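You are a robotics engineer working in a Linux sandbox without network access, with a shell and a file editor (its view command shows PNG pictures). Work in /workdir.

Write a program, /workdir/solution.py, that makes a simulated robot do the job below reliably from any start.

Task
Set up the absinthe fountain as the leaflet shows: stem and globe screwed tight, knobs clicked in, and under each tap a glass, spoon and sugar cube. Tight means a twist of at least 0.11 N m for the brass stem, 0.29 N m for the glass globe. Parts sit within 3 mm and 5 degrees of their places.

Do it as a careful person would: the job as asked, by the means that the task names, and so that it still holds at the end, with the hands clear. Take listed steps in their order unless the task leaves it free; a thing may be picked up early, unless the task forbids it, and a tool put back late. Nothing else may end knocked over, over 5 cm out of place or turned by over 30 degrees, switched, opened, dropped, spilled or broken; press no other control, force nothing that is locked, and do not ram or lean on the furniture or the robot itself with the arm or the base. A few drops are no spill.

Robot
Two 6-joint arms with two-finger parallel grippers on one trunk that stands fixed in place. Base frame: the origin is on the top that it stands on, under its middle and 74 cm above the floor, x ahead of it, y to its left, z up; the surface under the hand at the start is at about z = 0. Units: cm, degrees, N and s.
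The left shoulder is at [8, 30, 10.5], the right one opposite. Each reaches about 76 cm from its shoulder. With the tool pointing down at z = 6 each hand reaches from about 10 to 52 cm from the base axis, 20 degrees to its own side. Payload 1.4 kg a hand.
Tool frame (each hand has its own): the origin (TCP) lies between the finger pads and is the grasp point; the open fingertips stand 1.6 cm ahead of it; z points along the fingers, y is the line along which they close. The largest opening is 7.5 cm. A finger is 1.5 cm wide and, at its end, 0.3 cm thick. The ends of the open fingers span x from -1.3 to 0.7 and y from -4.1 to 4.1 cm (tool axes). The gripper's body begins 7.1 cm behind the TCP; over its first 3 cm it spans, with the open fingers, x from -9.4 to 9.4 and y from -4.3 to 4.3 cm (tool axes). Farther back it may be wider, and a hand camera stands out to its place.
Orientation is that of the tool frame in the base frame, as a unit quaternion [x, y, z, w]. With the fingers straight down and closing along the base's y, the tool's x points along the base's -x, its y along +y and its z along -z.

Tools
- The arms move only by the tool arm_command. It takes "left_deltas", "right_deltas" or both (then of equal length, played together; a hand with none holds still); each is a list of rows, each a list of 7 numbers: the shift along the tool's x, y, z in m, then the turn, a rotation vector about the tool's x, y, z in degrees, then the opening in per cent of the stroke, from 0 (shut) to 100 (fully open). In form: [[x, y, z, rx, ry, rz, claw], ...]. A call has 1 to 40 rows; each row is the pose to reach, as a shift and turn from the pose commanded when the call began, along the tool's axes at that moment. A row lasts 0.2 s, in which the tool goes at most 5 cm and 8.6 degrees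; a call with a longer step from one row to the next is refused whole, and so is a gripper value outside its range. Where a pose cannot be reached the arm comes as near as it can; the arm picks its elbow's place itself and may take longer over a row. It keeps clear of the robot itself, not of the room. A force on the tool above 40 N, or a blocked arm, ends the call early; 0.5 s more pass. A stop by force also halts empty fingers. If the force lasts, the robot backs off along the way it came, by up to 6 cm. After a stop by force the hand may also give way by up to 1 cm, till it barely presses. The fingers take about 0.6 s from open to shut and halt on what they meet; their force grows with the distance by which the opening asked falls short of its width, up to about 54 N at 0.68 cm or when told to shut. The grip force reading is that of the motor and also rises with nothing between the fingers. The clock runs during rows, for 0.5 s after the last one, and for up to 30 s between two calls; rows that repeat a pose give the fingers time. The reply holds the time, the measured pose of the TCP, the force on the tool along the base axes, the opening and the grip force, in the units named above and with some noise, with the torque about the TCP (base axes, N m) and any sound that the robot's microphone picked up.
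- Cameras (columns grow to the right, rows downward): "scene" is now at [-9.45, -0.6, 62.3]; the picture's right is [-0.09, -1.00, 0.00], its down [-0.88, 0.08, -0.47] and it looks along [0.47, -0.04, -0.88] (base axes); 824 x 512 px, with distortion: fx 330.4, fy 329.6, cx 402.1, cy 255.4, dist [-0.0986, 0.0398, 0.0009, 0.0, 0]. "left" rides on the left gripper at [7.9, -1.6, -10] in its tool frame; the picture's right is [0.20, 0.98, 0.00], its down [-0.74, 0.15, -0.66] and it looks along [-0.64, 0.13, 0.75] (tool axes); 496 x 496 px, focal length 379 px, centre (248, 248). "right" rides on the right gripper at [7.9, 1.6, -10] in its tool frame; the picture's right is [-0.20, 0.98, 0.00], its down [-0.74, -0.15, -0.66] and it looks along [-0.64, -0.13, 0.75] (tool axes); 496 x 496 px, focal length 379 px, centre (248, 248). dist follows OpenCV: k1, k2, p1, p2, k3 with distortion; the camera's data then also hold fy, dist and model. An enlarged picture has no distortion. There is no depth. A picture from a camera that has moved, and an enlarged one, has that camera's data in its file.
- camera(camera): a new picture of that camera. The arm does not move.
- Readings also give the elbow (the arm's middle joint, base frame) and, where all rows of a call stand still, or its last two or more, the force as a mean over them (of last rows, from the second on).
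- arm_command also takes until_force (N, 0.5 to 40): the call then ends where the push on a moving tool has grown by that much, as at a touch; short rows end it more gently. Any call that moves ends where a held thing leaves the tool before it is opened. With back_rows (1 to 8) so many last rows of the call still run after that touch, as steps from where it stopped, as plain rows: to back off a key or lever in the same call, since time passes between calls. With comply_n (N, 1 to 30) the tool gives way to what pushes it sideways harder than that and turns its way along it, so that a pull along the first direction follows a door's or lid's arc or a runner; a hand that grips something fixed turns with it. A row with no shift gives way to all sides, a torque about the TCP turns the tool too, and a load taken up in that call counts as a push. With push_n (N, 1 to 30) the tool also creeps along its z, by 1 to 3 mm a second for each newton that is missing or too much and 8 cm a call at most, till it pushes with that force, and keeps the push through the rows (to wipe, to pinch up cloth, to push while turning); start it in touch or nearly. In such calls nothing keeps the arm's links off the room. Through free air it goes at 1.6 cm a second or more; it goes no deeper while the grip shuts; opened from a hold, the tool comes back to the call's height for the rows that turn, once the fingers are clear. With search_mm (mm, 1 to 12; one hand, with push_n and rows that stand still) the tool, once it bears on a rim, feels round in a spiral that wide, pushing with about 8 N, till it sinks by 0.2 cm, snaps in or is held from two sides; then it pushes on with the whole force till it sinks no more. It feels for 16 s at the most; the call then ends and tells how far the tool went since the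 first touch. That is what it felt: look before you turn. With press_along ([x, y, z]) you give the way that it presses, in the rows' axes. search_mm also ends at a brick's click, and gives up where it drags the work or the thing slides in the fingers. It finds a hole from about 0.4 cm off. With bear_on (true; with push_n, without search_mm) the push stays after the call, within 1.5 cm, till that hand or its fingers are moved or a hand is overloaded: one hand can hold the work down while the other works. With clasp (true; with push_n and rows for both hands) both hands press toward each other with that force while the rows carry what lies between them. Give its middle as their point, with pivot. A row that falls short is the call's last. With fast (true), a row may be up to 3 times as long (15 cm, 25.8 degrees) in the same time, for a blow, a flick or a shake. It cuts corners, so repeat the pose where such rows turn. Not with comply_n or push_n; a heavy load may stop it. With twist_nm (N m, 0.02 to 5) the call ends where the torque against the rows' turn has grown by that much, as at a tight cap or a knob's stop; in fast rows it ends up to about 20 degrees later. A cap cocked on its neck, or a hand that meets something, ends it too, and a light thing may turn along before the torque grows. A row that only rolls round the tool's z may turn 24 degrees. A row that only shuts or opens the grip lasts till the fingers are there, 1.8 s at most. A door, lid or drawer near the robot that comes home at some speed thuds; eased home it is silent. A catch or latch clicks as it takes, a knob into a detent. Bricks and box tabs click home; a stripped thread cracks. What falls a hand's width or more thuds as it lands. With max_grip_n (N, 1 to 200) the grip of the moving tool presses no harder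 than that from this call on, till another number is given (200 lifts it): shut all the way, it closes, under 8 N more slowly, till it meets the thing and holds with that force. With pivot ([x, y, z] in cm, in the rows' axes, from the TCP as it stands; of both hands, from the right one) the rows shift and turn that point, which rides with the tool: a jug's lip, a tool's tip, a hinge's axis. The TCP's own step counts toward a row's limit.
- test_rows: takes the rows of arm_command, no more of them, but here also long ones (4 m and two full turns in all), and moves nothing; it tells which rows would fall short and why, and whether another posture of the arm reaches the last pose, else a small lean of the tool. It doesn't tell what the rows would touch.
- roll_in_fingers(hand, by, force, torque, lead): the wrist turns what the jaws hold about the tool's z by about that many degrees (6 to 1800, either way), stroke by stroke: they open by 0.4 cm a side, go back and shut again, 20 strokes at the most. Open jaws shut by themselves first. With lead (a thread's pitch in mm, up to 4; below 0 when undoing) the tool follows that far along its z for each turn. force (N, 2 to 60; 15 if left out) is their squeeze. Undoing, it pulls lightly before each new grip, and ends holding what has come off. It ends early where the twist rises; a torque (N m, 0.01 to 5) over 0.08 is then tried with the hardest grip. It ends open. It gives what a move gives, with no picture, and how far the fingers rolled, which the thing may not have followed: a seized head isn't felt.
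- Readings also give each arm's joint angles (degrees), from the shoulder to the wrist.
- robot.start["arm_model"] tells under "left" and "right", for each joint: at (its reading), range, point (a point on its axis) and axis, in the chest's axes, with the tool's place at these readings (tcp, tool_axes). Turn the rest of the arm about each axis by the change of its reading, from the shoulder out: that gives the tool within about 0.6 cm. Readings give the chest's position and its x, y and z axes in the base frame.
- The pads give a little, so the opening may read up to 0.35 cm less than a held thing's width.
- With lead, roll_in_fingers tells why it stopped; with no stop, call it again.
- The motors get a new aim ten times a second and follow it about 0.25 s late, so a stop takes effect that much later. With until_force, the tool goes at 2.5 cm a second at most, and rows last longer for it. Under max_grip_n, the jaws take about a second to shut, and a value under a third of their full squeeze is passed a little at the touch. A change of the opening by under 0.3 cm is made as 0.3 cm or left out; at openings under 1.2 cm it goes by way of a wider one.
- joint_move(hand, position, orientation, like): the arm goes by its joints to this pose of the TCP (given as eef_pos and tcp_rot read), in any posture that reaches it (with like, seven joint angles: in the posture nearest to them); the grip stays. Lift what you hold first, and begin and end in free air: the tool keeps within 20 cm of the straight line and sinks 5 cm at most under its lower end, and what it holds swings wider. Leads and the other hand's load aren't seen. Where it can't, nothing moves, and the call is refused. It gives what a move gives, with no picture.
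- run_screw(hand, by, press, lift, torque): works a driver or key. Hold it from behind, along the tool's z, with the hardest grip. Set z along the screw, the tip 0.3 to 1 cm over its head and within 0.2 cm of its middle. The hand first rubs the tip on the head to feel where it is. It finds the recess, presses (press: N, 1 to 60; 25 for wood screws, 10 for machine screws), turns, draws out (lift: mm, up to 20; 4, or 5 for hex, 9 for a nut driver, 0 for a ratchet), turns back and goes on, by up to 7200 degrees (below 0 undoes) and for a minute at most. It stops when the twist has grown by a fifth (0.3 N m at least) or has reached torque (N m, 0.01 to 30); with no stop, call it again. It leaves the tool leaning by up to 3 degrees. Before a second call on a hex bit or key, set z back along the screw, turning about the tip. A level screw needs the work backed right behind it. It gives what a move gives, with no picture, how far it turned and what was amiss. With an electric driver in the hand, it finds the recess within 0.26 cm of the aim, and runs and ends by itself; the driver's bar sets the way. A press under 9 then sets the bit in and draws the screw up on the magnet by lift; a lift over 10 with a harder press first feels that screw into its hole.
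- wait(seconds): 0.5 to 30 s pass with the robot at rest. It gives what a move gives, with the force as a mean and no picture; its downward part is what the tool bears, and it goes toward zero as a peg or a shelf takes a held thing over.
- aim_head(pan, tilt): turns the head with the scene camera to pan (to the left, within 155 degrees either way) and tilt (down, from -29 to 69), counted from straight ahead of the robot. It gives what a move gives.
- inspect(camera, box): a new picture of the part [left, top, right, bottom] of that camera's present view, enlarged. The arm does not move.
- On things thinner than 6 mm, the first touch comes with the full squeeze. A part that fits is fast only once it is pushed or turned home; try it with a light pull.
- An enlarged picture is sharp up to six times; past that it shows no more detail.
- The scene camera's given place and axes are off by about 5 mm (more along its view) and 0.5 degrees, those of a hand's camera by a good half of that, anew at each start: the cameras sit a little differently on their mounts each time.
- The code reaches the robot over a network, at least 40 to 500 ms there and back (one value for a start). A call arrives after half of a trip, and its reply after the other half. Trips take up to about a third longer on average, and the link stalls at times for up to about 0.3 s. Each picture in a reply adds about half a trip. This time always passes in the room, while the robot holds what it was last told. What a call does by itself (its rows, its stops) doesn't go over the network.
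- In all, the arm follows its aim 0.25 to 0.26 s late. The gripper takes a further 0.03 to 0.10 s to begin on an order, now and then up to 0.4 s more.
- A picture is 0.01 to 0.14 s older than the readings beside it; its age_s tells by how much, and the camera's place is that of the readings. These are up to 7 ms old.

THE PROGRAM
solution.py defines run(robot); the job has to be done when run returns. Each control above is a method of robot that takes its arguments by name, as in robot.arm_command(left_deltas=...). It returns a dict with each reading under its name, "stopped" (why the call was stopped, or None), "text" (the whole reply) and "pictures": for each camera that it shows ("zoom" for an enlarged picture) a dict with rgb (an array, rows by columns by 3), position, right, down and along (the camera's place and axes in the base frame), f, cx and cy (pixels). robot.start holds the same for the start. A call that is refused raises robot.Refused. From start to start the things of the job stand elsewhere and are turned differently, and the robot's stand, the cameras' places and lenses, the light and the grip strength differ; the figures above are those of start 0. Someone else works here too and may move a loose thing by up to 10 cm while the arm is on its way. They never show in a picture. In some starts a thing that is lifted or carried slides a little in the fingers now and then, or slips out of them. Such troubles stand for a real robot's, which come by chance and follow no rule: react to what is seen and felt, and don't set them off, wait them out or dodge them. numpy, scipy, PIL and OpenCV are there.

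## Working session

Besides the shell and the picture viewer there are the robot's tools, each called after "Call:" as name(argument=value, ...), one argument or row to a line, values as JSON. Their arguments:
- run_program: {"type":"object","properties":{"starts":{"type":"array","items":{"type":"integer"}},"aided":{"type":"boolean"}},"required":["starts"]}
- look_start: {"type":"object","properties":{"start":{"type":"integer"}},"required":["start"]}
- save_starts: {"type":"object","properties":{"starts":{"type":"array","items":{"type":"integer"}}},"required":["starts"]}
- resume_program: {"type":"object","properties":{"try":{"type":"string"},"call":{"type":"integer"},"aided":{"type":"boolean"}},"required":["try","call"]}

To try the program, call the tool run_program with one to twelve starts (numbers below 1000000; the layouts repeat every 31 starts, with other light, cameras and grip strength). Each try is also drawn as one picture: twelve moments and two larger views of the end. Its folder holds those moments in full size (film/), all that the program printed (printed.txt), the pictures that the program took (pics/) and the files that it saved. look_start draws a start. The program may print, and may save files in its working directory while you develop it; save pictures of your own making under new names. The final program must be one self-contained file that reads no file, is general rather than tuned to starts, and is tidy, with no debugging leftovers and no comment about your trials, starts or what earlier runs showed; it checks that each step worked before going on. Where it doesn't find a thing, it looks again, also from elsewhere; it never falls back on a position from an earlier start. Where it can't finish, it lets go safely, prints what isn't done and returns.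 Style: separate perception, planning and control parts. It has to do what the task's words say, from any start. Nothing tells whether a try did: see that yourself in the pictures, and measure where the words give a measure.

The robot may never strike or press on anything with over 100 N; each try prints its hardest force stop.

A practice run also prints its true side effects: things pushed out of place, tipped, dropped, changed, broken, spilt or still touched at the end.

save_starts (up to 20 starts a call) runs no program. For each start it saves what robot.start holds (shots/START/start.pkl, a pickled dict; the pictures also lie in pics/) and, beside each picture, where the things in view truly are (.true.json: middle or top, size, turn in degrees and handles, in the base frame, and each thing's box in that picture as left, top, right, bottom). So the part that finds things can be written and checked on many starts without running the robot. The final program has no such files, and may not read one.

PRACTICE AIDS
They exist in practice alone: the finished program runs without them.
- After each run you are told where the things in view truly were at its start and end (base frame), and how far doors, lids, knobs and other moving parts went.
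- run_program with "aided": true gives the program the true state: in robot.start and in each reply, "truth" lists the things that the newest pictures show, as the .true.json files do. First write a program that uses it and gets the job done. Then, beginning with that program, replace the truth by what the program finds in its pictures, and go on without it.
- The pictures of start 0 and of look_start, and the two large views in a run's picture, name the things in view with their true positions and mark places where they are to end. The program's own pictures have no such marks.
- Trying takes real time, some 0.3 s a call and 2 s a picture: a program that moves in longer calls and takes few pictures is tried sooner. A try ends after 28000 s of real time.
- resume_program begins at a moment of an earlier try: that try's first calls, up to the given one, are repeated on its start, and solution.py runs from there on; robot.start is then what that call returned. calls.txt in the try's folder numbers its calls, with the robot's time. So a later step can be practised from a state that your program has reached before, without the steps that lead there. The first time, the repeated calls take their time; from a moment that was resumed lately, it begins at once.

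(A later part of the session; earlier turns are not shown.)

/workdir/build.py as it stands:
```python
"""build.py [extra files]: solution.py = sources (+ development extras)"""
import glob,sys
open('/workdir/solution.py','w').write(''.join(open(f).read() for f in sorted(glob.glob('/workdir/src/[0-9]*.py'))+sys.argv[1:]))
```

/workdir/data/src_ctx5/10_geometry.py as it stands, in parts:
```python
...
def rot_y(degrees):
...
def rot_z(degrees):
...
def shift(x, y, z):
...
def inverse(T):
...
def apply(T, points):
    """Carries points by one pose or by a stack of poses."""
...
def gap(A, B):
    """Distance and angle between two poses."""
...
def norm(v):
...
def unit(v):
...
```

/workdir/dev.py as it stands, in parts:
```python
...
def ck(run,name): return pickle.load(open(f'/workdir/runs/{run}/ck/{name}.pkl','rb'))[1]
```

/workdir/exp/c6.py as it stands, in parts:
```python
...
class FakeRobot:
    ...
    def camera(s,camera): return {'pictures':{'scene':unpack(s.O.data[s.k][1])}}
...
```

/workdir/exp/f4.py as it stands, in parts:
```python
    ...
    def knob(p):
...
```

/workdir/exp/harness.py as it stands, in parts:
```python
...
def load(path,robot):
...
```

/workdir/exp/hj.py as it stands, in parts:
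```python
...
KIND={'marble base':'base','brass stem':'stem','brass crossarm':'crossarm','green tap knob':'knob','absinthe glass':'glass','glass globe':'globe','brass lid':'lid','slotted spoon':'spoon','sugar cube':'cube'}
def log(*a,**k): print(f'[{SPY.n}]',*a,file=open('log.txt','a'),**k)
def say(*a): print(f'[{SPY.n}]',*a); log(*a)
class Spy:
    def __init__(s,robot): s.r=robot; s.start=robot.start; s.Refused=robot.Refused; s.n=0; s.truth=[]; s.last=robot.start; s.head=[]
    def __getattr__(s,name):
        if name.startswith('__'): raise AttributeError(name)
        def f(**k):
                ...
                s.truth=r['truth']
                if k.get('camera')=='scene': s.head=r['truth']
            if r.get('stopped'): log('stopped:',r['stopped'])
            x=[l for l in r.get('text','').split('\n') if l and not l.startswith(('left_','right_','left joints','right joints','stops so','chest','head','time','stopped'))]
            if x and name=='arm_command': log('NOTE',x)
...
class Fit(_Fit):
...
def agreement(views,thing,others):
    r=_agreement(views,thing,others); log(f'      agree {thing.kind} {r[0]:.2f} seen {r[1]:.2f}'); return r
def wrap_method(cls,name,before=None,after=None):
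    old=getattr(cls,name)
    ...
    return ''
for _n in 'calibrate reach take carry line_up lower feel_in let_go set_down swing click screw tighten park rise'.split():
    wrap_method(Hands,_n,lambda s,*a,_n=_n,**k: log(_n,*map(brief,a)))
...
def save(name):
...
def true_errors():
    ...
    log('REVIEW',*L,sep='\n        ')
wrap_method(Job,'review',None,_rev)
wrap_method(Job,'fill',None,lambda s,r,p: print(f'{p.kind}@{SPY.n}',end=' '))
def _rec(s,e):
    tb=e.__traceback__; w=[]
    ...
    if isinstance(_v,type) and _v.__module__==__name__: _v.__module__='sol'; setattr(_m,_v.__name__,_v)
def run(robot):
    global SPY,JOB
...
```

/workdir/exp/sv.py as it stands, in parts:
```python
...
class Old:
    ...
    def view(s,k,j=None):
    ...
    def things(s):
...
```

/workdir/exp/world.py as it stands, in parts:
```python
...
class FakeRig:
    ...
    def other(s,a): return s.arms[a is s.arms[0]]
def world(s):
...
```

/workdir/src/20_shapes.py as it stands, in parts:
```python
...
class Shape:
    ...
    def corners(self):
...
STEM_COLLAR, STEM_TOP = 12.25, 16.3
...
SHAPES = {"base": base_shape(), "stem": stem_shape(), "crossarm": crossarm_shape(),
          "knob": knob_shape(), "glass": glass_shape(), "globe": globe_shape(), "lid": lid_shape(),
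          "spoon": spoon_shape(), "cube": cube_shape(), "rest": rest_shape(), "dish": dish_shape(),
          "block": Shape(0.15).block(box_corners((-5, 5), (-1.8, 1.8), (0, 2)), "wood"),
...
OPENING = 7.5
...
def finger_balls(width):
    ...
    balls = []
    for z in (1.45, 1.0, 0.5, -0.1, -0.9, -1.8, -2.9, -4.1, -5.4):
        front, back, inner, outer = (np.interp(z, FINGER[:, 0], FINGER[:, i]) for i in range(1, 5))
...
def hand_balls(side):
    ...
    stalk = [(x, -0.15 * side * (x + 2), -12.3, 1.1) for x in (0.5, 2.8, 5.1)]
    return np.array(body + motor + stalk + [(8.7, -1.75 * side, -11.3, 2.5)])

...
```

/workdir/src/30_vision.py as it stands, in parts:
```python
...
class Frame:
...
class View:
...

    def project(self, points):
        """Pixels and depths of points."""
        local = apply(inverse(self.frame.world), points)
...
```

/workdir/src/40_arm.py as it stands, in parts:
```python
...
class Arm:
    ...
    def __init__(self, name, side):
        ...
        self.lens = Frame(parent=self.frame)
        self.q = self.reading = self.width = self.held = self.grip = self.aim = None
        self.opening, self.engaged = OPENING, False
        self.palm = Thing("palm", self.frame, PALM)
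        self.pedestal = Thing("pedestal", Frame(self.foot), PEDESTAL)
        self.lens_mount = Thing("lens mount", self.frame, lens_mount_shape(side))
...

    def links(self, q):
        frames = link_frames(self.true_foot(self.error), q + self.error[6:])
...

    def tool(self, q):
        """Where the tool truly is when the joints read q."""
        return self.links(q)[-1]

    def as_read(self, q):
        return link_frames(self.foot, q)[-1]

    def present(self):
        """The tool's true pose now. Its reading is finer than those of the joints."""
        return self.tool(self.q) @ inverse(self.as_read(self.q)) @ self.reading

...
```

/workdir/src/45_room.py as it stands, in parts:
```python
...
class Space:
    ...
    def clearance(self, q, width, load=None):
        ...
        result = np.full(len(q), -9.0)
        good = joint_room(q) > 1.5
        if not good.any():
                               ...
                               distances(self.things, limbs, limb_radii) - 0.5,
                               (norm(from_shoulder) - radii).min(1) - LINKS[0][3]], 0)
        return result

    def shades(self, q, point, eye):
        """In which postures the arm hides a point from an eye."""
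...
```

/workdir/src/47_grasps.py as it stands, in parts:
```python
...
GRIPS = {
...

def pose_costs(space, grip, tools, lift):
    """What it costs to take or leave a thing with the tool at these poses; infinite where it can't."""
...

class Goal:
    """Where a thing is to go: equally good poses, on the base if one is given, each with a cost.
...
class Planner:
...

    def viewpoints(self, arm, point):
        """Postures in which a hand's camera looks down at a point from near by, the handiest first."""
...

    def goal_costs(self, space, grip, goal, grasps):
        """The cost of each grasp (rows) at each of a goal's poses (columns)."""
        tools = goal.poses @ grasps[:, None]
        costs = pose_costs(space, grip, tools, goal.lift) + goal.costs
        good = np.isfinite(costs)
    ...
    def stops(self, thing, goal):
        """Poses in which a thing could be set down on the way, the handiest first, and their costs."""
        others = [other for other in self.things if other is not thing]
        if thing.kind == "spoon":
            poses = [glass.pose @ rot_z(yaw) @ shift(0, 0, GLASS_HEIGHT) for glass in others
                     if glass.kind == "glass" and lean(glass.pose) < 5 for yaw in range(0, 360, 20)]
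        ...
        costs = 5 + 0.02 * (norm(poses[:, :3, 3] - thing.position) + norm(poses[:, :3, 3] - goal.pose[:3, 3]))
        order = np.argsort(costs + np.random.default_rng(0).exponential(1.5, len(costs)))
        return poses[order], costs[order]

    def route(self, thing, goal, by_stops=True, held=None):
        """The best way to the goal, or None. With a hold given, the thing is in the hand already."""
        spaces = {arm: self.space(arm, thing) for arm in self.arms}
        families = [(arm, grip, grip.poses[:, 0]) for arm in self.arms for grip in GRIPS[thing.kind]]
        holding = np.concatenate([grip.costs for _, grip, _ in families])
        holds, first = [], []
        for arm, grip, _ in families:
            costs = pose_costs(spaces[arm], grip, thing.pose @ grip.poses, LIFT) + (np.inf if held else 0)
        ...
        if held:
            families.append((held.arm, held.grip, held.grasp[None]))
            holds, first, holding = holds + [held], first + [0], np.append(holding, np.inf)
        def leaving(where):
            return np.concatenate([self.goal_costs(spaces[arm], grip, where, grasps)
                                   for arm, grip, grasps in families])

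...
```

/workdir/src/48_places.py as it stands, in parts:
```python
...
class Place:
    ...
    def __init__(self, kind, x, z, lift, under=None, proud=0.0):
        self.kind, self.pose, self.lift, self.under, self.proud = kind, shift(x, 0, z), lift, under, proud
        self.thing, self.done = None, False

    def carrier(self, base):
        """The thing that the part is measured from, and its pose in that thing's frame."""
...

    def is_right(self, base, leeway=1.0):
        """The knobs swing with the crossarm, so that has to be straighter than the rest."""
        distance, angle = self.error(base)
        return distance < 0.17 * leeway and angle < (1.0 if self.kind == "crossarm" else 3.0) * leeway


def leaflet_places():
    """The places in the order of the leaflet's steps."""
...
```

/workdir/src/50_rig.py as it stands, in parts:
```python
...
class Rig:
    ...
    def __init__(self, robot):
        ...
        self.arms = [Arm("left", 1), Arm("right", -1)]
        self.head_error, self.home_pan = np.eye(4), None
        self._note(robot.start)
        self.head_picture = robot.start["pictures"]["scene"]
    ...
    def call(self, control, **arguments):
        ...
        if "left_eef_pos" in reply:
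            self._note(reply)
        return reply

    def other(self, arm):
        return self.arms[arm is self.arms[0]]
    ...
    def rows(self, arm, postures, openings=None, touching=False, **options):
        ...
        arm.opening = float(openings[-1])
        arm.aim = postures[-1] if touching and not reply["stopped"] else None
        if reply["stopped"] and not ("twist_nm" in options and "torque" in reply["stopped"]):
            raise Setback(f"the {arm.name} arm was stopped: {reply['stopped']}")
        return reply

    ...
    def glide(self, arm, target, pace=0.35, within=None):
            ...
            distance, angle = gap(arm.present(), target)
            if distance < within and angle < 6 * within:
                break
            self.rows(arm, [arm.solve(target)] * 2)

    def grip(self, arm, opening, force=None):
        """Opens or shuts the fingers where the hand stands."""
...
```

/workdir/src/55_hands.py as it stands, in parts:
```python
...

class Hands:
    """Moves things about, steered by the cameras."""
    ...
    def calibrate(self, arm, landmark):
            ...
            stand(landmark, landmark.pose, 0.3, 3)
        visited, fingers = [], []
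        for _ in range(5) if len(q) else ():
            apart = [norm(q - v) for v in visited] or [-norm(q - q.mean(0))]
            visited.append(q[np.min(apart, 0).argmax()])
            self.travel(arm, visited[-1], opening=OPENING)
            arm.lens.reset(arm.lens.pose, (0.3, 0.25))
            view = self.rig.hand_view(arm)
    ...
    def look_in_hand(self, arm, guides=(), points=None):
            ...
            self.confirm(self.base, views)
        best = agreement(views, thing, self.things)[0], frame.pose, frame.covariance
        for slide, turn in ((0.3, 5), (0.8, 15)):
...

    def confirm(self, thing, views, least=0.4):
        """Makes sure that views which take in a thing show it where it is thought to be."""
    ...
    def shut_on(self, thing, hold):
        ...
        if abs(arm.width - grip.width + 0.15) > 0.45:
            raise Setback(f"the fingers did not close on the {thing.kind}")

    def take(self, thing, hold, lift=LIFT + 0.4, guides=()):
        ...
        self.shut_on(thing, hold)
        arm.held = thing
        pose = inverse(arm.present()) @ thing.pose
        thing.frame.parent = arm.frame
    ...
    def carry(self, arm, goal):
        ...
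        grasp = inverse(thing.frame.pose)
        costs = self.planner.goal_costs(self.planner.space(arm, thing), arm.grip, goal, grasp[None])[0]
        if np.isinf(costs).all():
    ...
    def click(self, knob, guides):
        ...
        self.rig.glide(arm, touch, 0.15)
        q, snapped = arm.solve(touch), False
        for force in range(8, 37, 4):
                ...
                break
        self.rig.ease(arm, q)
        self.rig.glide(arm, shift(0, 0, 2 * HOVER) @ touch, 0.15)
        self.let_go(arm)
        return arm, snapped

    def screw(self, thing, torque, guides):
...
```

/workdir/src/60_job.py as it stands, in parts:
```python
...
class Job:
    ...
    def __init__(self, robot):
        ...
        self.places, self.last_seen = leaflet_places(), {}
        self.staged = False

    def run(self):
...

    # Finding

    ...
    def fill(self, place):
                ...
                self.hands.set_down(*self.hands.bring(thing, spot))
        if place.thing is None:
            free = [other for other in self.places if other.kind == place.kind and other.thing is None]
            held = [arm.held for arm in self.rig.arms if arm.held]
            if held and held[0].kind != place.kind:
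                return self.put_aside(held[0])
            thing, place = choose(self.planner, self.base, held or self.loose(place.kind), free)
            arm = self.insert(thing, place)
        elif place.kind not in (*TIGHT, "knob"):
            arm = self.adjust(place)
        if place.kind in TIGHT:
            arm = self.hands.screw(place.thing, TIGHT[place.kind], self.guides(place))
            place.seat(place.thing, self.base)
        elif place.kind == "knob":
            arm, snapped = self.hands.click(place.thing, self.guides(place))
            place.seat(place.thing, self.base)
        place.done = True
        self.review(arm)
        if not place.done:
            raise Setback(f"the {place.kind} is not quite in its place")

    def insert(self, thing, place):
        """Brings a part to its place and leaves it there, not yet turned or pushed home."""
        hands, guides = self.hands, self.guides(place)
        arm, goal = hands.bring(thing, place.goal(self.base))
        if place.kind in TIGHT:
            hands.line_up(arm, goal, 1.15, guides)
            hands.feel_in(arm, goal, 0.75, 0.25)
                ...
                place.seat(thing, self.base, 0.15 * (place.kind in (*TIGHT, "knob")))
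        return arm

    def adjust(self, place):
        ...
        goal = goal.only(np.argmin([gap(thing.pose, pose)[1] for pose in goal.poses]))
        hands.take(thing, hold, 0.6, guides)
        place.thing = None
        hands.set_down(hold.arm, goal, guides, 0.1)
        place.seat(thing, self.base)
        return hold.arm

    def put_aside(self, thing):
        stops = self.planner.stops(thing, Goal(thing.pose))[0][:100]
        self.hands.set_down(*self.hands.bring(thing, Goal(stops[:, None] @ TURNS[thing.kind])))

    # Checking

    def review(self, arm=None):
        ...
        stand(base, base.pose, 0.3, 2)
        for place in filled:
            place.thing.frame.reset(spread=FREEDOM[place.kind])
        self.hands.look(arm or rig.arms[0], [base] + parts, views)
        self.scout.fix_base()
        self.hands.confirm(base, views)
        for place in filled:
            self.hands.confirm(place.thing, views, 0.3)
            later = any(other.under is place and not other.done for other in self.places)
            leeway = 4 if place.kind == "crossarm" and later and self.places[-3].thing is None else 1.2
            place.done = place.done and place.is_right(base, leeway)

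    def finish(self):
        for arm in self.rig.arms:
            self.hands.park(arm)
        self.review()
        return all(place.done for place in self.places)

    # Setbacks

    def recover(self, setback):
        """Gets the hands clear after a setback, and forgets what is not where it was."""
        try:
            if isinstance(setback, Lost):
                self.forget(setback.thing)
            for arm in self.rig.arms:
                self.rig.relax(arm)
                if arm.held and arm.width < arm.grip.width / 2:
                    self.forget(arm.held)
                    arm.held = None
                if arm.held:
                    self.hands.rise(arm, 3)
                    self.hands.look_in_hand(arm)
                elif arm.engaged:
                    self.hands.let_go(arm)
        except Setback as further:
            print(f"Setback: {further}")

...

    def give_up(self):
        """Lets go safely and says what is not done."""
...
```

```bash
cd /workdir; cp -r src data/src_ctx6; cat > /tmp/ed.py <<'E'
def sub(path, old, new, count=1):
    p='/workdir/src/'+path if not path.startswith('/') else path
    s=open(p).read()
    assert s.count(old)==count, (path, s.count(old), old[:80])
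    open(p,'w').write(s.replace(old,new))
def between(path, a, b, new):
    p='/workdir/src/'+path if not path.startswith('/') else path
    s=open(p).read()
    assert s.count(a)==1, (path,s.count(a),a)
    i=s.index(a); j=s.index(b,i+1) if b else len(s)
    open(p,'w').write(s[:i]+new+s[j:])
E
cp /tmp/ed.py exp/ed.py; ./py - <<'E'
from ed import *
# --- arm model
between('40_arm.py','    def links(self, q):','    def as_read','''    def tool(self, q):
        """Where the tool truly is when the joints read q."""
        return link_frames(self.true_foot(self.error), q + self.error[6:])[-1] @ self.slack

    def links(self, q):
        """The frames of the links and the tool. Up to the forearm the bare readings tell them best."""
        hand = link_frames(self.true_foot(self.error), q + self.error[6:])
        return link_frames(self.foot, q)[:3] + hand[3:-1] + [hand[-1] @ self.slack]

''')
sub('40_arm.py','''        self.opening, self.engaged = OPENING, False
''','''        self.opening, self.engaged = OPENING, False
        self.snags = []   # postures in which the arm met something unforeseen
''')
sub('20_shapes.py','''    return np.array(body + motor + stalk + [(8.7, -1.75 * side, -11.3, 2.5)])''','''    return np.array(body + motor + stalk + [(8.7, -1.75 * side, -11.3, 2.5)])''')
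sub('20_shapes.py','for z in (1.45, 1.0, 0.5, -0.1, -0.9, -1.8, -2.9, -4.1, -5.4):','for z in (1.45, 1.0, 0.5, -0.1, -0.9, -1.8, -2.9, -4.1, -5.2, -6.3):')
# --- room
sub('45_room.py','good = joint_room(q) > 1.5','good = joint_room(q) > 0')
sub('45_room.py','''                               (norm(from_shoulder) - radii).min(1) - LINKS[0][3]], 0)
''','''                               (norm(from_shoulder) - radii).min(1) - LINKS[0][3]], 0)
        for snag in self.arm.snags:
            result = np.minimum(result, norm((q - snag) * EFFORT) / 2 - 0.3)
''')
# --- grasps
between('47_grasps.py','def pose_costs(','class Goal:','''def pose_costs(space, grip, tools, lift, in_hand=False):
    """What it costs to take or leave a thing with the tool at these poses; infinite where it can't.

    A thing that is in the hand already gets by with narrower margins.
    """
    shape, tools = tools.shape[:-2], tools.reshape(-1, 4, 4)
    least_room, eased = (0.5, 0.15) if in_hand else (2.5, 0)
    stages = [(0, 0, grip.opening, 0.08), (0, lift, grip.width, 0.5), (grip.back, 0, grip.opening, 0.5),
              (grip.back / 2, 0, grip.opening, 0.2), (0, lift / 2, grip.width, 0.2)]
    balls = np.vstack([finger_balls(grip.opening)[:8], hand_balls(space.arm.side)[[0, 3, -1]]])
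    alive = np.flatnonzero((tools[:, 2, :3] @ balls[:, :3].T + tools[:, 2, 3:] > balls[:, 3] - eased).all(1))
    costs = np.zeros(len(tools))
    for check in (False, True):
        for back, up, width, needed in stages if check else stages[:3]:
            q = space.arm.solve(shift(0, 0, up) @ tools[alive] @ shift(0, 0, -back))
            room = np.minimum(joint_room(q), 81 - np.nan_to_num(np.abs(q[:, 4])))
            alive, q, room = alive[room > least_room], q[room > least_room], room[room > least_room]
            if check and len(alive):
                gaps = space.clearance(q, width)
                spare = np.maximum(gaps - needed + eased, 0)
                costs[alive] += 2 / room + (q[:, 4] / 170) ** 2 + 0.25 * np.maximum(2 - gaps, 0) + 0.2 / (spare + 0.25)
                alive = alive[spare > 0]
    result = np.full(len(tools), np.inf)
    result[alive] = costs[alive]
    return result.reshape(shape)


''')
sub('47_grasps.py','''    def goal_costs(self, space, grip, goal, grasps):''','''    def goal_costs(self, space, grip, goal, grasps, in_hand=False):''')
sub('47_grasps.py','pose_costs(space, grip, tools, goal.lift) + goal.costs','pose_costs(space, grip, tools, goal.lift, in_hand) + goal.costs')
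sub('47_grasps.py','''        """Poses in which a thing could be set down on the way, the handiest first, and their costs."""''',
'''        """Poses in which a thing could be set down on the way, the handiest first, and their costs.

        A held thing can also go back to where it was taken from.
        """''')
sub('47_grasps.py','''        order = np.argsort(costs + np.random.default_rng(0).exponential(1.5, len(costs)))
        return poses[order], costs[order]
''','''        order = np.argsort(costs + np.random.default_rng(0).exponential(1.5, len(costs)))
        sources = np.reshape([arm.source for arm in self.arms if arm.held is thing], (-1, 4, 4))
        return np.vstack([sources, poses[order]]), np.append([6] * len(sources), costs[order])
''')
sub('47_grasps.py','''        families = [(arm, grip, grip.poses[:, 0]) for arm in self.arms for grip in GRIPS[thing.kind]]
        holding = np.concatenate([grip.costs for _, grip, _ in families])
        holds, first = [], []
        for arm, grip, _ in families:''','''        families = [(arm, grip, grip.poses[:, 0], False) for arm in self.arms for grip in GRIPS[thing.kind]]
        holding = np.concatenate([grip.costs for _, grip, *_ in families])
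        holds, first = [], []
        for arm, grip, *_ in families:''')
sub('47_grasps.py','families.append((held.arm, held.grip, held.grasp[None]))','families.append((held.arm, held.grip, held.grasp[None], True))')
sub('47_grasps.py','''self.goal_costs(spaces[arm], grip, where, grasps)
                                   for arm, grip, grasps in families])''','''self.goal_costs(spaces[arm], grip, where, grasps, in_hand)
                                   for arm, grip, grasps, in_hand in families])''')
sub('40_arm.py','self.q = self.reading = self.width = self.held = self.grip = self.aim = None','self.q = self.reading = self.width = self.aim = None\n        self.held = self.grip = self.source = None   # what it holds, how, and where that was taken from')
between('47_grasps.py','    def viewpoints(self','    def goal_costs','''    def viewpoints(self, arm, point, thing=None):
        """Postures in which a hand's camera looks down at a point, on a thing or not, the handiest first."""
        random, count = np.random.default_rng(0), 4000
        tools = (rot_z(random.uniform(-180, 180, count)) @ rot_y(random.uniform(100, 185, count))
                 @ rot_z(random.normal(0, 12, count)))
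        sight = tools[:, :3, :3] @ arm.mount[:3, :3] @ unit([0, -0.33, 1])
        reach = random.uniform(24, 55, count)
        eyes = point - reach[:, None] * sight
        tools[:, :3, 3] = eyes - tools[:, :3, :3] @ arm.mount[:3, 3]
        q = arm.solve(tools)
        good = (self.space(arm).clearance(q, OPENING) > 3.4) & (joint_room(q) > 6) & (sight[:, 2] < -0.3)
        if thing:
            good[good] = ~hidden_by([other for other in self.things if other is not thing], eyes[good], point)
        return q[good][np.argsort(reach[good] + 20 * sight[good, 2])[:60]]

''')
# --- vision
sub('30_vision.py','''    def project(self, points):
        """Pixels and depths''','''    def detach(self):
        """Leaves the view where it is when its camera moves on."""
        self.frame = Frame(self.frame.world, (0.03, 0.05))
        self.blockers = [Thing(thing.kind, Frame(thing.pose), thing.shape) for thing in self.blockers]
        return self

    def project(self, points):
        """Pixels and depths''')
s=open('/workdir/src/30_vision.py').read()
s+='''

def revise(views, thing, others, spread):
    """Tries whether a thing has strayed by about this spread, or by three times as much.

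    Only a pose that the views bear out clearly better is taken. Returns the agreement with it.
    """
    frame = thing.frame
    start, kept = frame.pose, (frame.pose, frame.covariance)
    borne, seen = agreement(views, thing, others)
    for factor, good_enough, gain in ((1, 0.85, 0.1), (3, 0.55, 0.15)):
        if borne < good_enough:
            frame.reset(start, spread * factor ** 2)
            Fit([(view, thing) for view in views], others)
            better, shown = agreement(views, thing, others)
            if better > max(borne + gain, 0.62) and shown > 0.8 * seen:
                borne, seen, kept = better, shown, (frame.pose, frame.posterior)
    frame.reset(*kept)
    return borne, seen
'''
open('/workdir/src/30_vision.py','w').write(s)
# --- rig
sub('50_rig.py','''        self.head_error, self.home_pan = np.eye(4), None
''','''        self.head_error, self.home_pan, self.snaps = np.eye(4), None, 0
''')
sub('50_rig.py','''            self._note(reply)
        return reply
''','''            self._note(reply)
        self.snaps += "snap" in reply["text"]
        return reply
''')
sub('50_rig.py','''        arm.aim = postures[-1] if touching and not reply["stopped"] else None
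        if reply["stopped"] and not ("twist_nm" in options and "torque" in reply["stopped"]):
            raise Setback(f"the {arm.name} arm was stopped: {reply['stopped']}")
''','''        stopped = reply["stopped"] or ""
        arm.aim = postures[-1] if touching and not stopped else None
        if "blocked" in stopped or "force" in stopped or "leant on" in reply["text"]:
            arm.snags.append(arm.posture())
            raise Setback(f"the {arm.name} arm met something")
        if stopped and not ("twist_nm" in options and "torque" in stopped):
            raise Setback(f"the {arm.name} arm was {stopped}")
''')
sub('50_rig.py','''            if distance < within and angle < 6 * within:
                break
''','''            if distance < within and angle < 6 * within:
                break
            if distance > 2.5:
                raise Setback(f"the {arm.name} hand did not get there")
''')
E
grep -n "text" /workdir/exp/hj.py | head -3; grep -h "stopped:" runs/0[0-3]*/log.txt runs/0[0-3]*/printed.txt 2>/dev/null | sed -E 's/^\[[0-9]+\] //; s/[0-9]+(\.[0-9]+)?/N/g' | sort | uniq -c | sort -rn | cut -c1-220 | head
```

```text
18:            x=[l for l in r.get('text','').split('\n') if l and not l.startswith(('left_','right_','left joints','right joints','stops so','chest','head','time','stopped'))]
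      8    [N] stopped: stopped in row N (left hand): the torque grew by the amount asked; the commanded pose is now the measured one
      2    [N] stopped: stopped in row N (right hand): the torque grew by the amount asked; the commanded pose is now the measured one
      1 FAILED Setback('the right arm was stopped: stopped in row N (right hand): the arm was blocked; the commanded pose is now the measured one')
      1 FAILED Setback('the right arm was stopped: stopped in row N (right hand): the arm was blocked (hand on something outside); the commanded pose is now the measured one')
      1 FAILED Setback('the left arm was stopped: stopped in row N (left hand): the held thing left the tool; the commanded pose is now the measured one')
      1    [N] stopped: stopped in row N (right hand): the force on the tool changed by as much as was asked; the commanded pose now lies on the row's line, as far along as the tool got
      1    [N] stopped: stopped in row N (right hand): the arm was blocked; the commanded pose is now the measured one
      1    [N] stopped: stopped in row N (right hand): the arm was blocked (hand on something outside); the commanded pose is now the measured one
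      1    [N] stopped: stopped in row N (left hand): the held thing left the tool; the commanded pose is now the measured one
```

```bash
cd /workdir; ./py - <<'E'
from ed import *
sub('50_rig.py','''self.snaps += "snap" in reply["text"]''','''self.snaps += "snap" in reply["text"].partition("heard")[2]''')
between('55_hands.py','        best = agreement(views, thing, self.things)[0], frame.pose','    def confirm(','''        borne, seen = revise(views, thing, self.things, slip(frame.pose, 0.3, 5))
        if borne < 0.3 and seen > 1:
            raise Setback(f"the {thing.kind} is not seen in the hand")

    def close_views(self, thing, guides):
        """Enlarged views of a part on the fountain from two sides, by a hand's camera."""
        options = {arm: self.planner.viewpoints(arm, thing.middle, thing) for arm in self.rig.arms}
        arm = max(options, key=lambda arm: min(len(options[arm]), 20) + 5 * (norm(arm.q - PARKED) > 8))
        self.bring_out(arm, self.base)
        views = []
        for posture in far_apart(options[arm], 2):
            self.travel(arm, posture, opening=OPENING)
            self.look(arm, guides, [self.rig.hand_view(arm)])
            views += [view.detach() for view in [self.rig.hand_view(arm, thing.corners(), 2.5)] if view]
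        return views

''')
between('55_hands.py','        visited, fingers = [], []','            arm.lens.reset(arm.lens.pose, (0.3','''        fingers = []
        for posture in far_apart(q, 5):
            self.travel(arm, posture, opening=OPENING)
''')
sub('55_hands.py','''class Hands:''','''def far_apart(postures, count):
    """Some of the postures: a middling one, then each as far from those before as can be."""
    chosen = []
    for _ in range(min(count, len(postures))):
        apart = [norm(postures - q) for q in chosen] or [-norm(postures - postures.mean(0))]
        chosen.append(postures[np.min(apart, 0).argmax()])
    return chosen


class Hands:''')
sub('55_hands.py','''            raise Setback(f"the fingers did not close on the {thing.kind}")''','''            raise Setback(f"the fingers shut to {arm.width} cm, which is not the {thing.kind}'s width")''')
sub('55_hands.py','''        arm.held = thing
        pose = inverse''','''        arm.held, arm.source = thing, thing.pose
        pose = inverse''')
sub('55_hands.py','arm.grip, goal, grasp[None])[0]','arm.grip, goal, grasp[None], True)[0]')
between('55_hands.py','        q, snapped = arm.solve(touch), False','        self.rig.ease(arm, q)\n','''        q, snaps = arm.solve(touch), self.rig.snaps
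        for force in range(8, 37, 4):
            if self.rig.snaps == snaps:
                self.rig.ease(arm, arm.pressing(q, knob.position, force))
''')
sub('55_hands.py','        return arm, snapped\n','        return arm\n')

# --- places
sub('48_places.py','''        self.thing, self.done = None, False

''','''        self.thing, self.done, self.setbacks = None, False, 0

''')
between('48_places.py','    def is_right(','def leaflet_places','''    def is_right(self, base, leeway=1.0):
        """The knobs swing with the crossarm, so that has to be straighter than the rest."""
        distance, angle = self.error(base)
        return distance < 0.2 * leeway and angle < (1.2 if self.kind == "crossarm" else 3.5) * leeway


''')
E
python - <<'E'
import re
s=open('/workdir/src/60_job.py').read()
print(len(s))
E
```

```text
9992
```

```bash
cd /workdir; ./py - <<'E'
from ed import *
between('48_places.py','    def is_right(','def leaflet_places','''    def is_right(self, base, places):
        """The crossarm is swung straight once its knobs are in; the globe then clamps it."""
        distance, angle = self.error(base)
        borne = sum(place.done for place in places if place.under is self)
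        return distance < 0.2 and angle < ((4.5, 4.5, 1.2, 2.0)[borne] if self.kind == "crossarm" else 3.5)


''')
sub('48_places.py','self.thing, self.done, self.setbacks = None, False, 0','self.thing, self.done = None, False')
between('60_job.py','        self.staged = False\n','    # Finding','''        self.staged, self.snaps_before = False, {}

    def run(self):
        """A part that is in its place but cannot be put quite right does not hold up the later steps."""
        setbacks = collections.Counter()
        while True:
            place = next((place for place in self.places
                          if not place.done and not (place.thing and setbacks[place] >= PATIENCE)), None)
            if setbacks[place] >= PATIENCE:
                break
            try:
                self.find_all(place)
                if place:
                    self.fill(place)
                elif self.finish():
                    break
            except Setback as setback:
                print(f"Setback: {setback}")
                setbacks[place] += 1
                self.recover(setback)
        self.wind_up()

''')
between('60_job.py','        if place.thing is None:\n            free','    def insert(','''        if place.thing is None:
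            free = [other for other in self.places if other.kind == place.kind and other.thing is None]
            held = [arm.held for arm in self.rig.arms if arm.held]
            if held and held[0].kind != place.kind:
                return self.put_aside(held[0])
            thing, place = choose(self.planner, self.base, held or self.loose(place.kind), free)
            self.snaps_before[place] = self.rig.snaps
            arm = self.insert(thing, place)
        elif place.kind not in (*TIGHT, "knob"):
            arm = self.adjust(place)
        if place.kind in TIGHT:
            arm = self.hands.screw(place.thing, TIGHT[place.kind], self.guides(place))
            place.seat(place.thing, self.base)
        elif place.kind == "knob":
            arm = self.hands.click(place.thing, self.guides(place))
            if self.rig.snaps == self.snaps_before[place]:
                raise Setback("the knob has not clicked")
            place.seat(place.thing, self.base)
        place.done = True
        for each in self.rig.arms:
            each.snags.clear()
        self.review(arm)
        if not place.done:
            raise Setback(f"the {place.kind} is not quite in its place")

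''')
between('60_job.py','        hands.take(thing, hold, 0.6, guides)\n','    def put_aside','''        try:
            hands.take(thing, hold, 0.6, guides)
            hands.set_down(hold.arm, goal, guides, 0.1)
        finally:
            if hold.arm.held:
                place.thing = None
            elif thing.frame.parent is None:
                place.seat(thing, self.base)
        return hold.arm

''')
between('60_job.py','        for place in filled:\n            place.thing.frame.reset(spread=FREEDOM','    # Setbacks','''        for place in filled:
            place.thing.frame.reset(spread=scatter(FREEDOM[place.kind]) / 6)
        self.hands.look(arm or rig.arms[0], [base] + parts, views)
        self.scout.fix_base()
        self.hands.confirm(base, views)
        doubtful = []
        for place in filled:
            frame = place.thing.frame
            before = frame.pose, frame.covariance
            borne, seen = revise(views, place.thing, self.things, scatter(FREEDOM[place.kind]))
            if (borne < 0.35 and seen > 0.6) or not place.is_right(base, self.places):
                doubtful.append(place)
                frame.reset(*before)
        for place in doubtful:
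            self.examine(place)

    def examine(self, place):
        """Settles by a close look whether a part is in its place."""
        thing, spread = place.thing, scatter(FREEDOM[place.kind])
        views = self.hands.close_views(thing, [guide for guide in self.guides(place) if guide.kind != "spoon"])
        thing.frame.reset(spread=spread / 3)
        Fit([(view, thing) for view in views], self.things)
        borne, seen = revise(views, thing, self.things, spread)
        if borne < 0.3 and seen > 0.6:
            raise Lost(thing)
        place.done = place.done and place.is_right(self.base, self.places)

    def finish(self):
        """Whether a last look, with the hands out of the way, finds nothing new to put right."""
        done = [place for place in self.places if place.done]
        for arm in self.rig.arms:
            self.hands.park(arm)
        self.review()
        return all(place.done for place in done)

''')
between('60_job.py','    def give_up(self):','def run(robot)','''    def wind_up(self):
        """Lets go safely, takes the hands away and says what is not done."""
        for arm in self.rig.arms:
            with contextlib.suppress(Setback):
                if arm.held:
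                    self.put_aside(arm.held)
                self.hands.park(arm)
        undone = [place.kind for place in self.places if not place.done]
        print("Not done: " + ", ".join(undone) if undone else "The fountain is set up.")


''')

# harness
H='/workdir/exp/hj.py'
sub(H,"def wrap_method(","""_revise=revise
def revise(views,thing,others,spread):
    p0=thing.pose; tr=truth_of(thing)
    if tr is not None:
        os.makedirs('smp',exist_ok=True); keep=[(v.rgb,v._blurred,v._slopes) for v in views]
        for v in views: v.rgb,v._blurred,v._slopes=cv2.imencode('.jpg',v.rgb,[1,96,cv2.IMWRITE_JPEG_SAMPLING_FACTOR,cv2.IMWRITE_JPEG_SAMPLING_FACTOR_444])[1],{},{}
        class P(pickle.Pickler):
            def persistent_id(s,o): return next((k for k,v in SHAPES.items() if v is o),None) if isinstance(o,Shape) else None
        P(open(f'smp/{SPY.n:04d}_{others.index(thing):02d}_{thing.kind}.pkl','wb')).dump((views,thing,others,spread,tr,held(thing)))
        for v,k in zip(views,keep): v.rgb,v._blurred,v._slopes=k
    Fit.quiet=True; r=_revise(views,thing,others,spread); Fit.quiet=False; g=gap(p0,thing.pose)
    if held(thing) or g[0]>0 or r[0]<0.5: log(f'    revise {thing.kind} {r[0]:.2f} seen {r[1]:.2f}',f'MOVED {g[0]:.2f},{g[1]:.1f}' if g[0]>0 else '',f'est-true {thing.middle-tr}' if tr is not None else '',*[f'w {a.width}' for a in JOB.rig.arms if a.held is thing])
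    return r
def held(thing): return any(a.held is thing for a in JOB.rig.arms)
def truth_of(thing):
    c=[np.array(t['centre']) for t in SPY.truth+SPY.head if KIND.get(t['name'])==thing.kind and norm(t['centre']-thing.middle)<2.5]
    if not c or SPY.base is None: return None
    return c[0]+(JOB.base.position-SPY.base)*[1,1,0]
def wrap_method(""")
sub(H,"s.head=[]\n","s.head=[]; s.base=None\n")
sub(H,"                if k.get('camera')=='scene': s.head=r['truth']\n","                if k.get('camera')=='scene': s.head=r['truth']\n                s.base=next((np.array(t['centre']) for t in s.truth if 'marble' in t['name']),s.base)\n")
sub(H,"for _n in 'calibrate reach","for _n in 'close_views calibrate reach")
sub(H,"wrap_method(Job,'review',None,_rev)","wrap_method(Job,'review',None,_rev)\nwrap_method(Job,'examine',lambda s,p: say('examine',p.kind),lambda s,r,p: say('  ->',p.done,np.round(p.error(s.base),2),true_errors().get(p)))\nwrap_method(Hands,'shut_on',None,lambda s,r,t,h: log('   width',h.arm.width))")
E
cat > exp/feas4.py <<'E'
from world import *
seed=int(sys.argv[1]); rng=np.random.default_rng(seed)
for s in map(int,sys.argv[2:] or range(16)):
    rig=FakeRig(); things=world(s); base=things[0]; out=[]; t0=time.time()
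    for th in things:
        if th.kind=='knob' and seed: th.frame.reset(shift(*th.middle[:2],0)@rot_z(rng.uniform(0,360))@RESTS[th.kind][0])
    PL=Planner(rig.arms,things,np.array([-9,0,62.])); PL.mark_out(); places=leaflet_places()
    def go(th,goal):
        txt=''
        for i in range(5):
            r=PL.route(th,goal)
            if r is None: return txt+'!!!'
            cost,(arm,grip,grasp),where=r; txt+=arm.name[0] if grip.firm else arm.name[0].upper()
            if where is goal: break
            th.frame.reset(where.pose)
        return txt
    for th,spot in hemmed_in(PL,base,places):
        out.append('STAGE '+th.kind+':'+go(th,spot)); th.frame.reset(spot.pose)
    for p in places:
        while p.thing is None:
            loose=[t for t in things if t.kind==p.kind and all(q.thing is not t for q in places)]
            if not loose: break
            th,pl=choose(PL,base,loose,[q for q in places if q.kind==p.kind and q.thing is None])
            txt=go(th,pl.goal(base)); pl.seat(th,base)
            if p.kind in TIGHT: h,span=PL.stroke(th); txt+=f'/{span}' if h else '/!!!'
            if p.kind=='knob' and PL.push(th) is None: txt+='/!!!'
            out.append(p.kind[:3]+':'+txt)
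        if p.kind=='knob' and p is places[9] and all(PL.hold(q.thing,GRIPS['knob'][0])[1] is None for q in places[8:10] if q.thing): out.append('swing!!!')
    print('%2d'%s,*out,'%.1fs'%(time.time()-t0),flush=True)
E
./py exp/feas4.py 0
```

```text
 0 ste:rl/100 gla:l gla:r spo:r spo:r cub:r cub:r cro:r kno:r kno:r glo:l/100 lid:l 6.3s
 1 ste:r/100 gla:l gla:r spo:r spo:r cub:r cub:r cro:r kno:r kno:r glo:l/80 lid:l 6.0s
 2 ste:l/100 gla:l gla:l spo:l spo:l cub:l cub:l cro:l kno:r kno:l glo:l/90 lid:l 6.2s
 3 ste:r/100 gla:r gla:l spo:r spo:r cub:r cub:r cro:r kno:l kno:r glo:l/90 lid:l 6.7s
 4 ste:r/100 gla:r gla:l spo:r spo:rl cub:r cub:l cro:r kno:r kno:ll glo:l/80 lid:r 17.1s
 5 ste:r/100 gla:r gla:l spo:l spo:l cub:l cub:l cro:l kno:r kno:r glo:l/80 lid:l 5.6s
 6 ste:r/90 gla:r gla:l spo:l spo:l cub:l cub:l cro:r kno:l kno:r glo:l/90 lid:l 6.0s
 7 ste:r/100 gla:l gla:r spo:r spo:r cub:rr cub:rr cro:r kno:ll kno:Rr glo:l/80 lid:r 28.8s
 8 ste:r/90 gla:r gla:l spo:l spo:l cub:l cub:l cro:r kno:l kno:!!! glo:l/90 lid:l 7.6s
 9 ste:rr/80 gla:r gla:r spo:r spo:l cub:l cub:l cro:r kno:r kno:r glo:r/60 lid:l 5.9s
10 ste:lr/100 gla:l gla:r spo:l spo:r cub:l cub:l cro:r kno:r kno:r glo:r/90 lid:l 7.9s
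11 STAGE knob:R ste:r/100 gla:r gla:r spo:r spo:r cub:r cub:r cro:r kno:r kno:Rr glo:r/60 lid:r 10.2s
12 ste:r/100 gla:l gla:r spo:r spo:r cub:r cub:r cro:r kno:r kno:r glo:r/80 lid:l 6.8s
13 STAGE lid:l ste:r/90 gla:l gla:l spo:l spo:l cub:l cub:l cro:r kno:r kno:lr/!!! glo:lr/70 lid:r 23.6s
14 ste:l/100 gla:l gla:l spo:l spo:l cub:!!! cub:r cro:r kno:rr kno:r glo:l/100 lid:r 16.3s
15 ste:r/100 gla:l gla:r spo:r spo:r cub:l cub:!!! cro:r kno:r kno:rr glo:r/90 lid:r 14.6s
```

```bash
cd /workdir; cat > exp/c1.py <<'E'
from dev import *
J=ck('042_start0','0388'); arm=J.rig.arms[1]
stem=J.scout.all('stem')[0]
F=link_frames(shift(.42,.15,0)@arm.foot,arm.q)
for k in (1,2):
    print(k,apply(inverse(F[k]),apply(stem.pose,[[0,0,STEM_TOP],[0,0,STEM_COLLAR]])))
# triangulate by hand-picked pixels later
out=pickle.load(open('runs/044_start3/wrist.pkl','rb'))
Q=([38,55,30,60,0,0],[0,20,90,20,0,0],[0,-20,110,30,0,0],[-60,20,60,30,0,0],[70,50,30,20,0,0],[0,0,30,60,0,0]); ims=[]
plate=[(3.7*np.cos(a),3.7*np.sin(a)) for a in np.radians(np.arange(-150,61,30))]+[(-3,6.5),(-9.3,6.5),(-9.3,3.5)]
for (rgb,T,f,c,fr0),q in zip(out,Q):
    fr=link_frames(shift(6.35,-30.08,10.5),np.array(q,float)); im=(255*(rgb/255.)**0.6).astype(np.uint8); im=cv2.resize(im,None,fx=1.5,fy=1.5)
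    def pr(P,k): S=apply(inverse(T),apply(fr[k],P)); return (1.5*(f*S[:,:2]/S[:,2:]+c)).astype(np.int32)
    for y,col in((4.9,(0,255,0)),(-4.9,(255,0,0))): cv2.polylines(im,[pr([(x,y,z) for x,z in plate],2)],True,col,1)
    for y in (3.2,-3.2):
        cv2.polylines(im,[pr([(-9.2,y,6.5),(-9.2,y,22),(-2.8,y,22),(-2.8,y,6.5)],2)],True,(0,0,255),1)
        cv2.polylines(im,[pr([(-3.2,y,4),(-3.2,y,22),(3.2,y,22),(3.2,y,4)],1)],True,(0,0,255),1)
    m=pr([(-3,0,3)],2)[0].clip(250,[im.shape[1]-250,im.shape[0]-250]); ims.append(im[m[1]-250:m[1]+250,m[0]-250:m[0]+250])
Image.fromarray(np.vstack([np.hstack(ims[i:i+3]) for i in range(0,len(ims),3)])).save('pics/ov.png')
E
./py exp/c1.py
```

```text
1 [[ 5.4   2.83 24.77]
 [ 8.72  2.86 22.45]]
2 [[5.5  2.83 1.26]
 [9.53 2.86 0.88]]
```

View /workdir/pics/ov.png

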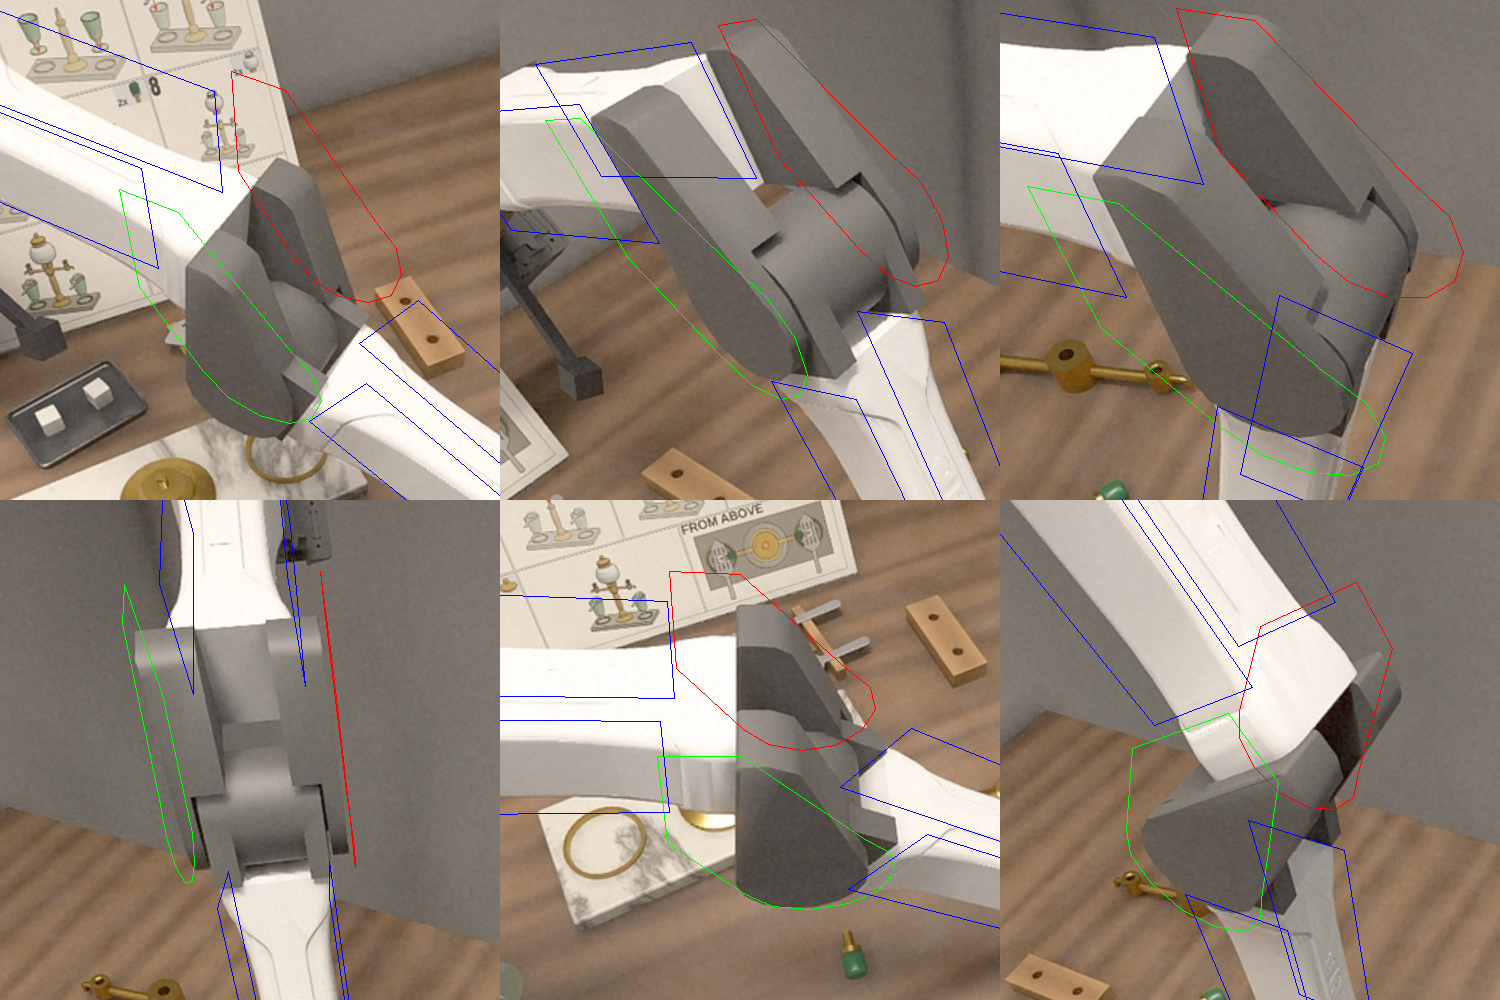

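```bash
cd /workdir; cat > exp/w2.py <<'E'
def run(robot):
    global SPY,JOB
    SPY=Spy(robot); JOB=J=Job(SPY); rig=J.rig; rig.park_both(); J.scout.find_base(); out=[]
    for arm in rig.arms[::-1]:
      J.hands.bring_out(arm,J.base)
      for q in ([45,50,30,60,0,0],[45,45,45,50,0,0],[60,30,70,50,0,0],[20,20,90,40,0,0]):
        q=np.array(q,float); q[0]*=-arm.side
        try: J.hands.travel(arm,q)
        except Setback as e: print(q,e); continue
        fr=arm.links(arm.q); rig.aim_head(pan_to(fr[2][:3,3])); F=Frame(rig.head_frame().pose); V=rig.head_view(F,np.array([f[:3,3] for f in fr[2:5]]),9)
        if V: out.append((V.rgb,V.frame.world,V.f,V.centre,arm.q,arm.present(),arm.foot,arm.error))
    pickle.dump(out,open('wrist.pkl','wb')); print(J.base.position)
E
python build.py exp/hj.py exp/w2.py
```

```text
(no output)
```

Call:
run_program(
  starts=[5],
)

```text
start 5: the program ran to its end; ended at 119 s after 63 calls; force stops 0; side effects: none; picture: runs/045_start5/film.png
truly, at the start (base frame, cm): marble base middle [31.8, 24.4, 2.6], turned -94.0 degrees; brass crossarm middle [44.6, -22.6, 1.5], turned -31.0 degrees; brass lid middle [32.8, 45.7, 1.9], turned -26.0 degrees; absinthe glass middle [18.0, 16.6, 5.0], turned -45.0 degrees; slotted spoon middle [42.9, 12.5, 1.7], turned 4.0 degrees; sugar cube middle [46.2, 31.0, 1.2], turned -103.0 degrees; absinthe glass middle [15.4, 42.8, 5.0], turned 73.0 degrees; slotted spoon middle [48.7, 12.9, 1.7], turned 4.0 degrees; sugar cube middle [45.6, 26.7, 1.2], turned -93.0 degrees; brass stem middle [14.2, 1.0, 1.5], turned 69.0 degrees; green tap knob middle [45.9, -11.7, 0.9], turned -22.0 degrees; green tap knob middle [28.0, 1.6, 0.9], turned -64.0 degrees; sugar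 dish middle [45.9, 28.8, 0.4], turned -98.0 degrees; spoon rest middle [45.7, 14.0, 0.8], turned -86.0 degrees; fountain leaflet middle [62.8, 18.3, 13.3], turned -89.0 degrees; small wooden block middle [40.5, -1.5, 1.0], turned 0.0 degrees
truly, at the end (base frame, cm): marble base middle [31.8, 24.4, 2.6], turned -94.0 degrees; brass crossarm middle [44.6, -22.6, 1.5], turned -31.0 degrees; brass lid middle [32.8, 45.7, 1.9], turned -26.0 degrees; absinthe glass middle [18.0, 16.6, 5.0], turned -45.0 degrees; slotted spoon middle [42.9, 12.5, 1.7], turned 4.0 degrees; sugar cube middle [46.2, 31.0, 1.2], turned -103.0 degrees; absinthe glass middle [15.4, 42.8, 5.0], turned 73.0 degrees; slotted spoon middle [48.7, 12.9, 1.7], turned 4.0 degrees; sugar cube middle [45.6, 26.7, 1.2], turned -93.0 degrees; brass stem middle [14.2, 1.0, 1.5], turned 69.0 degrees; green tap knob middle [45.9, -11.7, 0.9], turned -22.0 degrees; green tap knob middle [28.0, 1.6, 0.9], turned -64.0 degrees; glass globe middle [41.9, 57.7, 5.6], turned -85.0 degrees; spoon rest middle [45.7, 14.0, 0.8], turned -86.0 degrees; fountain leaflet middle [62.8, 18.3, 13.3], turned -89.0 degrees; sugar dish middle [45.9, 28.8, 0.4], turned -98.0 degrees
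[31.83 24.36  0.01]
```

```bash
cd /workdir; cat > exp/c1.py <<'E'
from dev import *
out=pickle.load(open('runs/045_start5/wrist.pkl','rb')); ims=[]
plate=[(3.4*np.cos(a),3.4*np.sin(a)) for a in np.radians(np.arange(-120,61,30))]+[(-1,4),(-9,4),(-9.3,2.5)]
for rgb,T,f,c,q,tool,foot,err in out:
    qt=joint_angles(inverse(foot)@tool); print(q,qt,err)
    im=(255*(rgb/255.)**0.55).astype(np.uint8)
    for qq,col in((q,(0,255,0)),(qt,(255,0,0))):
        if not np.isfinite(qq).all(): continue
        fr=link_frames(foot,qq)
        def pr(P,k): S=apply(inverse(T),apply(fr[k],P)); return ((f*S[:,:2]/S[:,2:]+c)).astype(np.int32)
        for y in(4.5,-4.5): cv2.polylines(im,[pr([(x,y,z) for x,z in plate],2)],True,col,1)
        cv2.polylines(im,[pr([(-9.2,-3,20.5),(-9.2,3,20.5),(-2.8,3,20.5),(-2.8,-3,20.5)],2)],True,col,1)
    ims.append(cv2.resize(im,(660,410),interpolation=cv2.INTER_AREA))
while len(ims)%2: ims.append(0*ims[0])
Image.fromarray(np.vstack([np.hstack(ims[i:i+2]) for i in range(0,len(ims),2)])).save('pics/ov.png')
E
./py exp/c1.py
```

```text
[44.9 47.7 33.7 57.8 -0.5 -0.2] [43.6    nan   nan   nan  0.54 -2.46] [ 1.99  0.04  0.32 -0.7  -0.51 -0.02 -0.06  0.39  0.84  4.99  1.22 -0.74]
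[45.1 45.4 44.4 50.4  0.   0. ] [43.69 54.06 29.69 62.88  1.18 -2.29] [ 1.99  0.04  0.32 -0.7  -0.51 -0.02 -0.06  0.39  0.84  4.99  1.22 -0.74]
[59.8 30.4 70.  50.   0.1 -0.1] [57.88 34.16 65.54 57.27  1.3  -2.84] [ 1.99  0.04  0.32 -0.7  -0.51 -0.02 -0.06  0.39  0.84  4.99  1.22 -0.74]
[20.3 19.6 90.  39.9 -0.3 -0.1] [19.58 24.02 84.18 47.26  1.41 -1.78] [ 1.99  0.04  0.32 -0.7  -0.51 -0.02 -0.06  0.39  0.84  4.99  1.22 -0.74]
[-44.6  50.8  27.7  61.1  -0.4  -0.7] [-46.43  48.87  30.14  57.2   -4.23  -1.45] [-1.34 -0.77  0.17 -0.   -0.06 -0.02 -0.09 -0.02 -0.6  -2.87 -2.66  0.29]
[-45.2  46.   44.3  50.    0.2   0.1] [-46.99  44.65  45.46  46.67  -3.65  -0.73] [-1.34 -0.77  0.17 -0.   -0.06 -0.02 -0.09 -0.02 -0.6  -2.87 -2.66  0.29]
[-59.8  28.8  70.7  49.8  -0.1   0.1] [-61.97  28.99  69.26  47.59  -3.94  -1.01] [-1.34 -0.77  0.17 -0.   -0.06 -0.02 -0.09 -0.02 -0.6  -2.87 -2.66  0.29]
[-20.4  20.5  89.7  40.   -0.3   0.3] [-22.27  18.35  91.47  36.86  -4.    -0.69] [-1.34 -0.77  0.17 -0.   -0.06 -0.02 -0.09 -0.02 -0.6  -2.87 -2.66  0.29]
```

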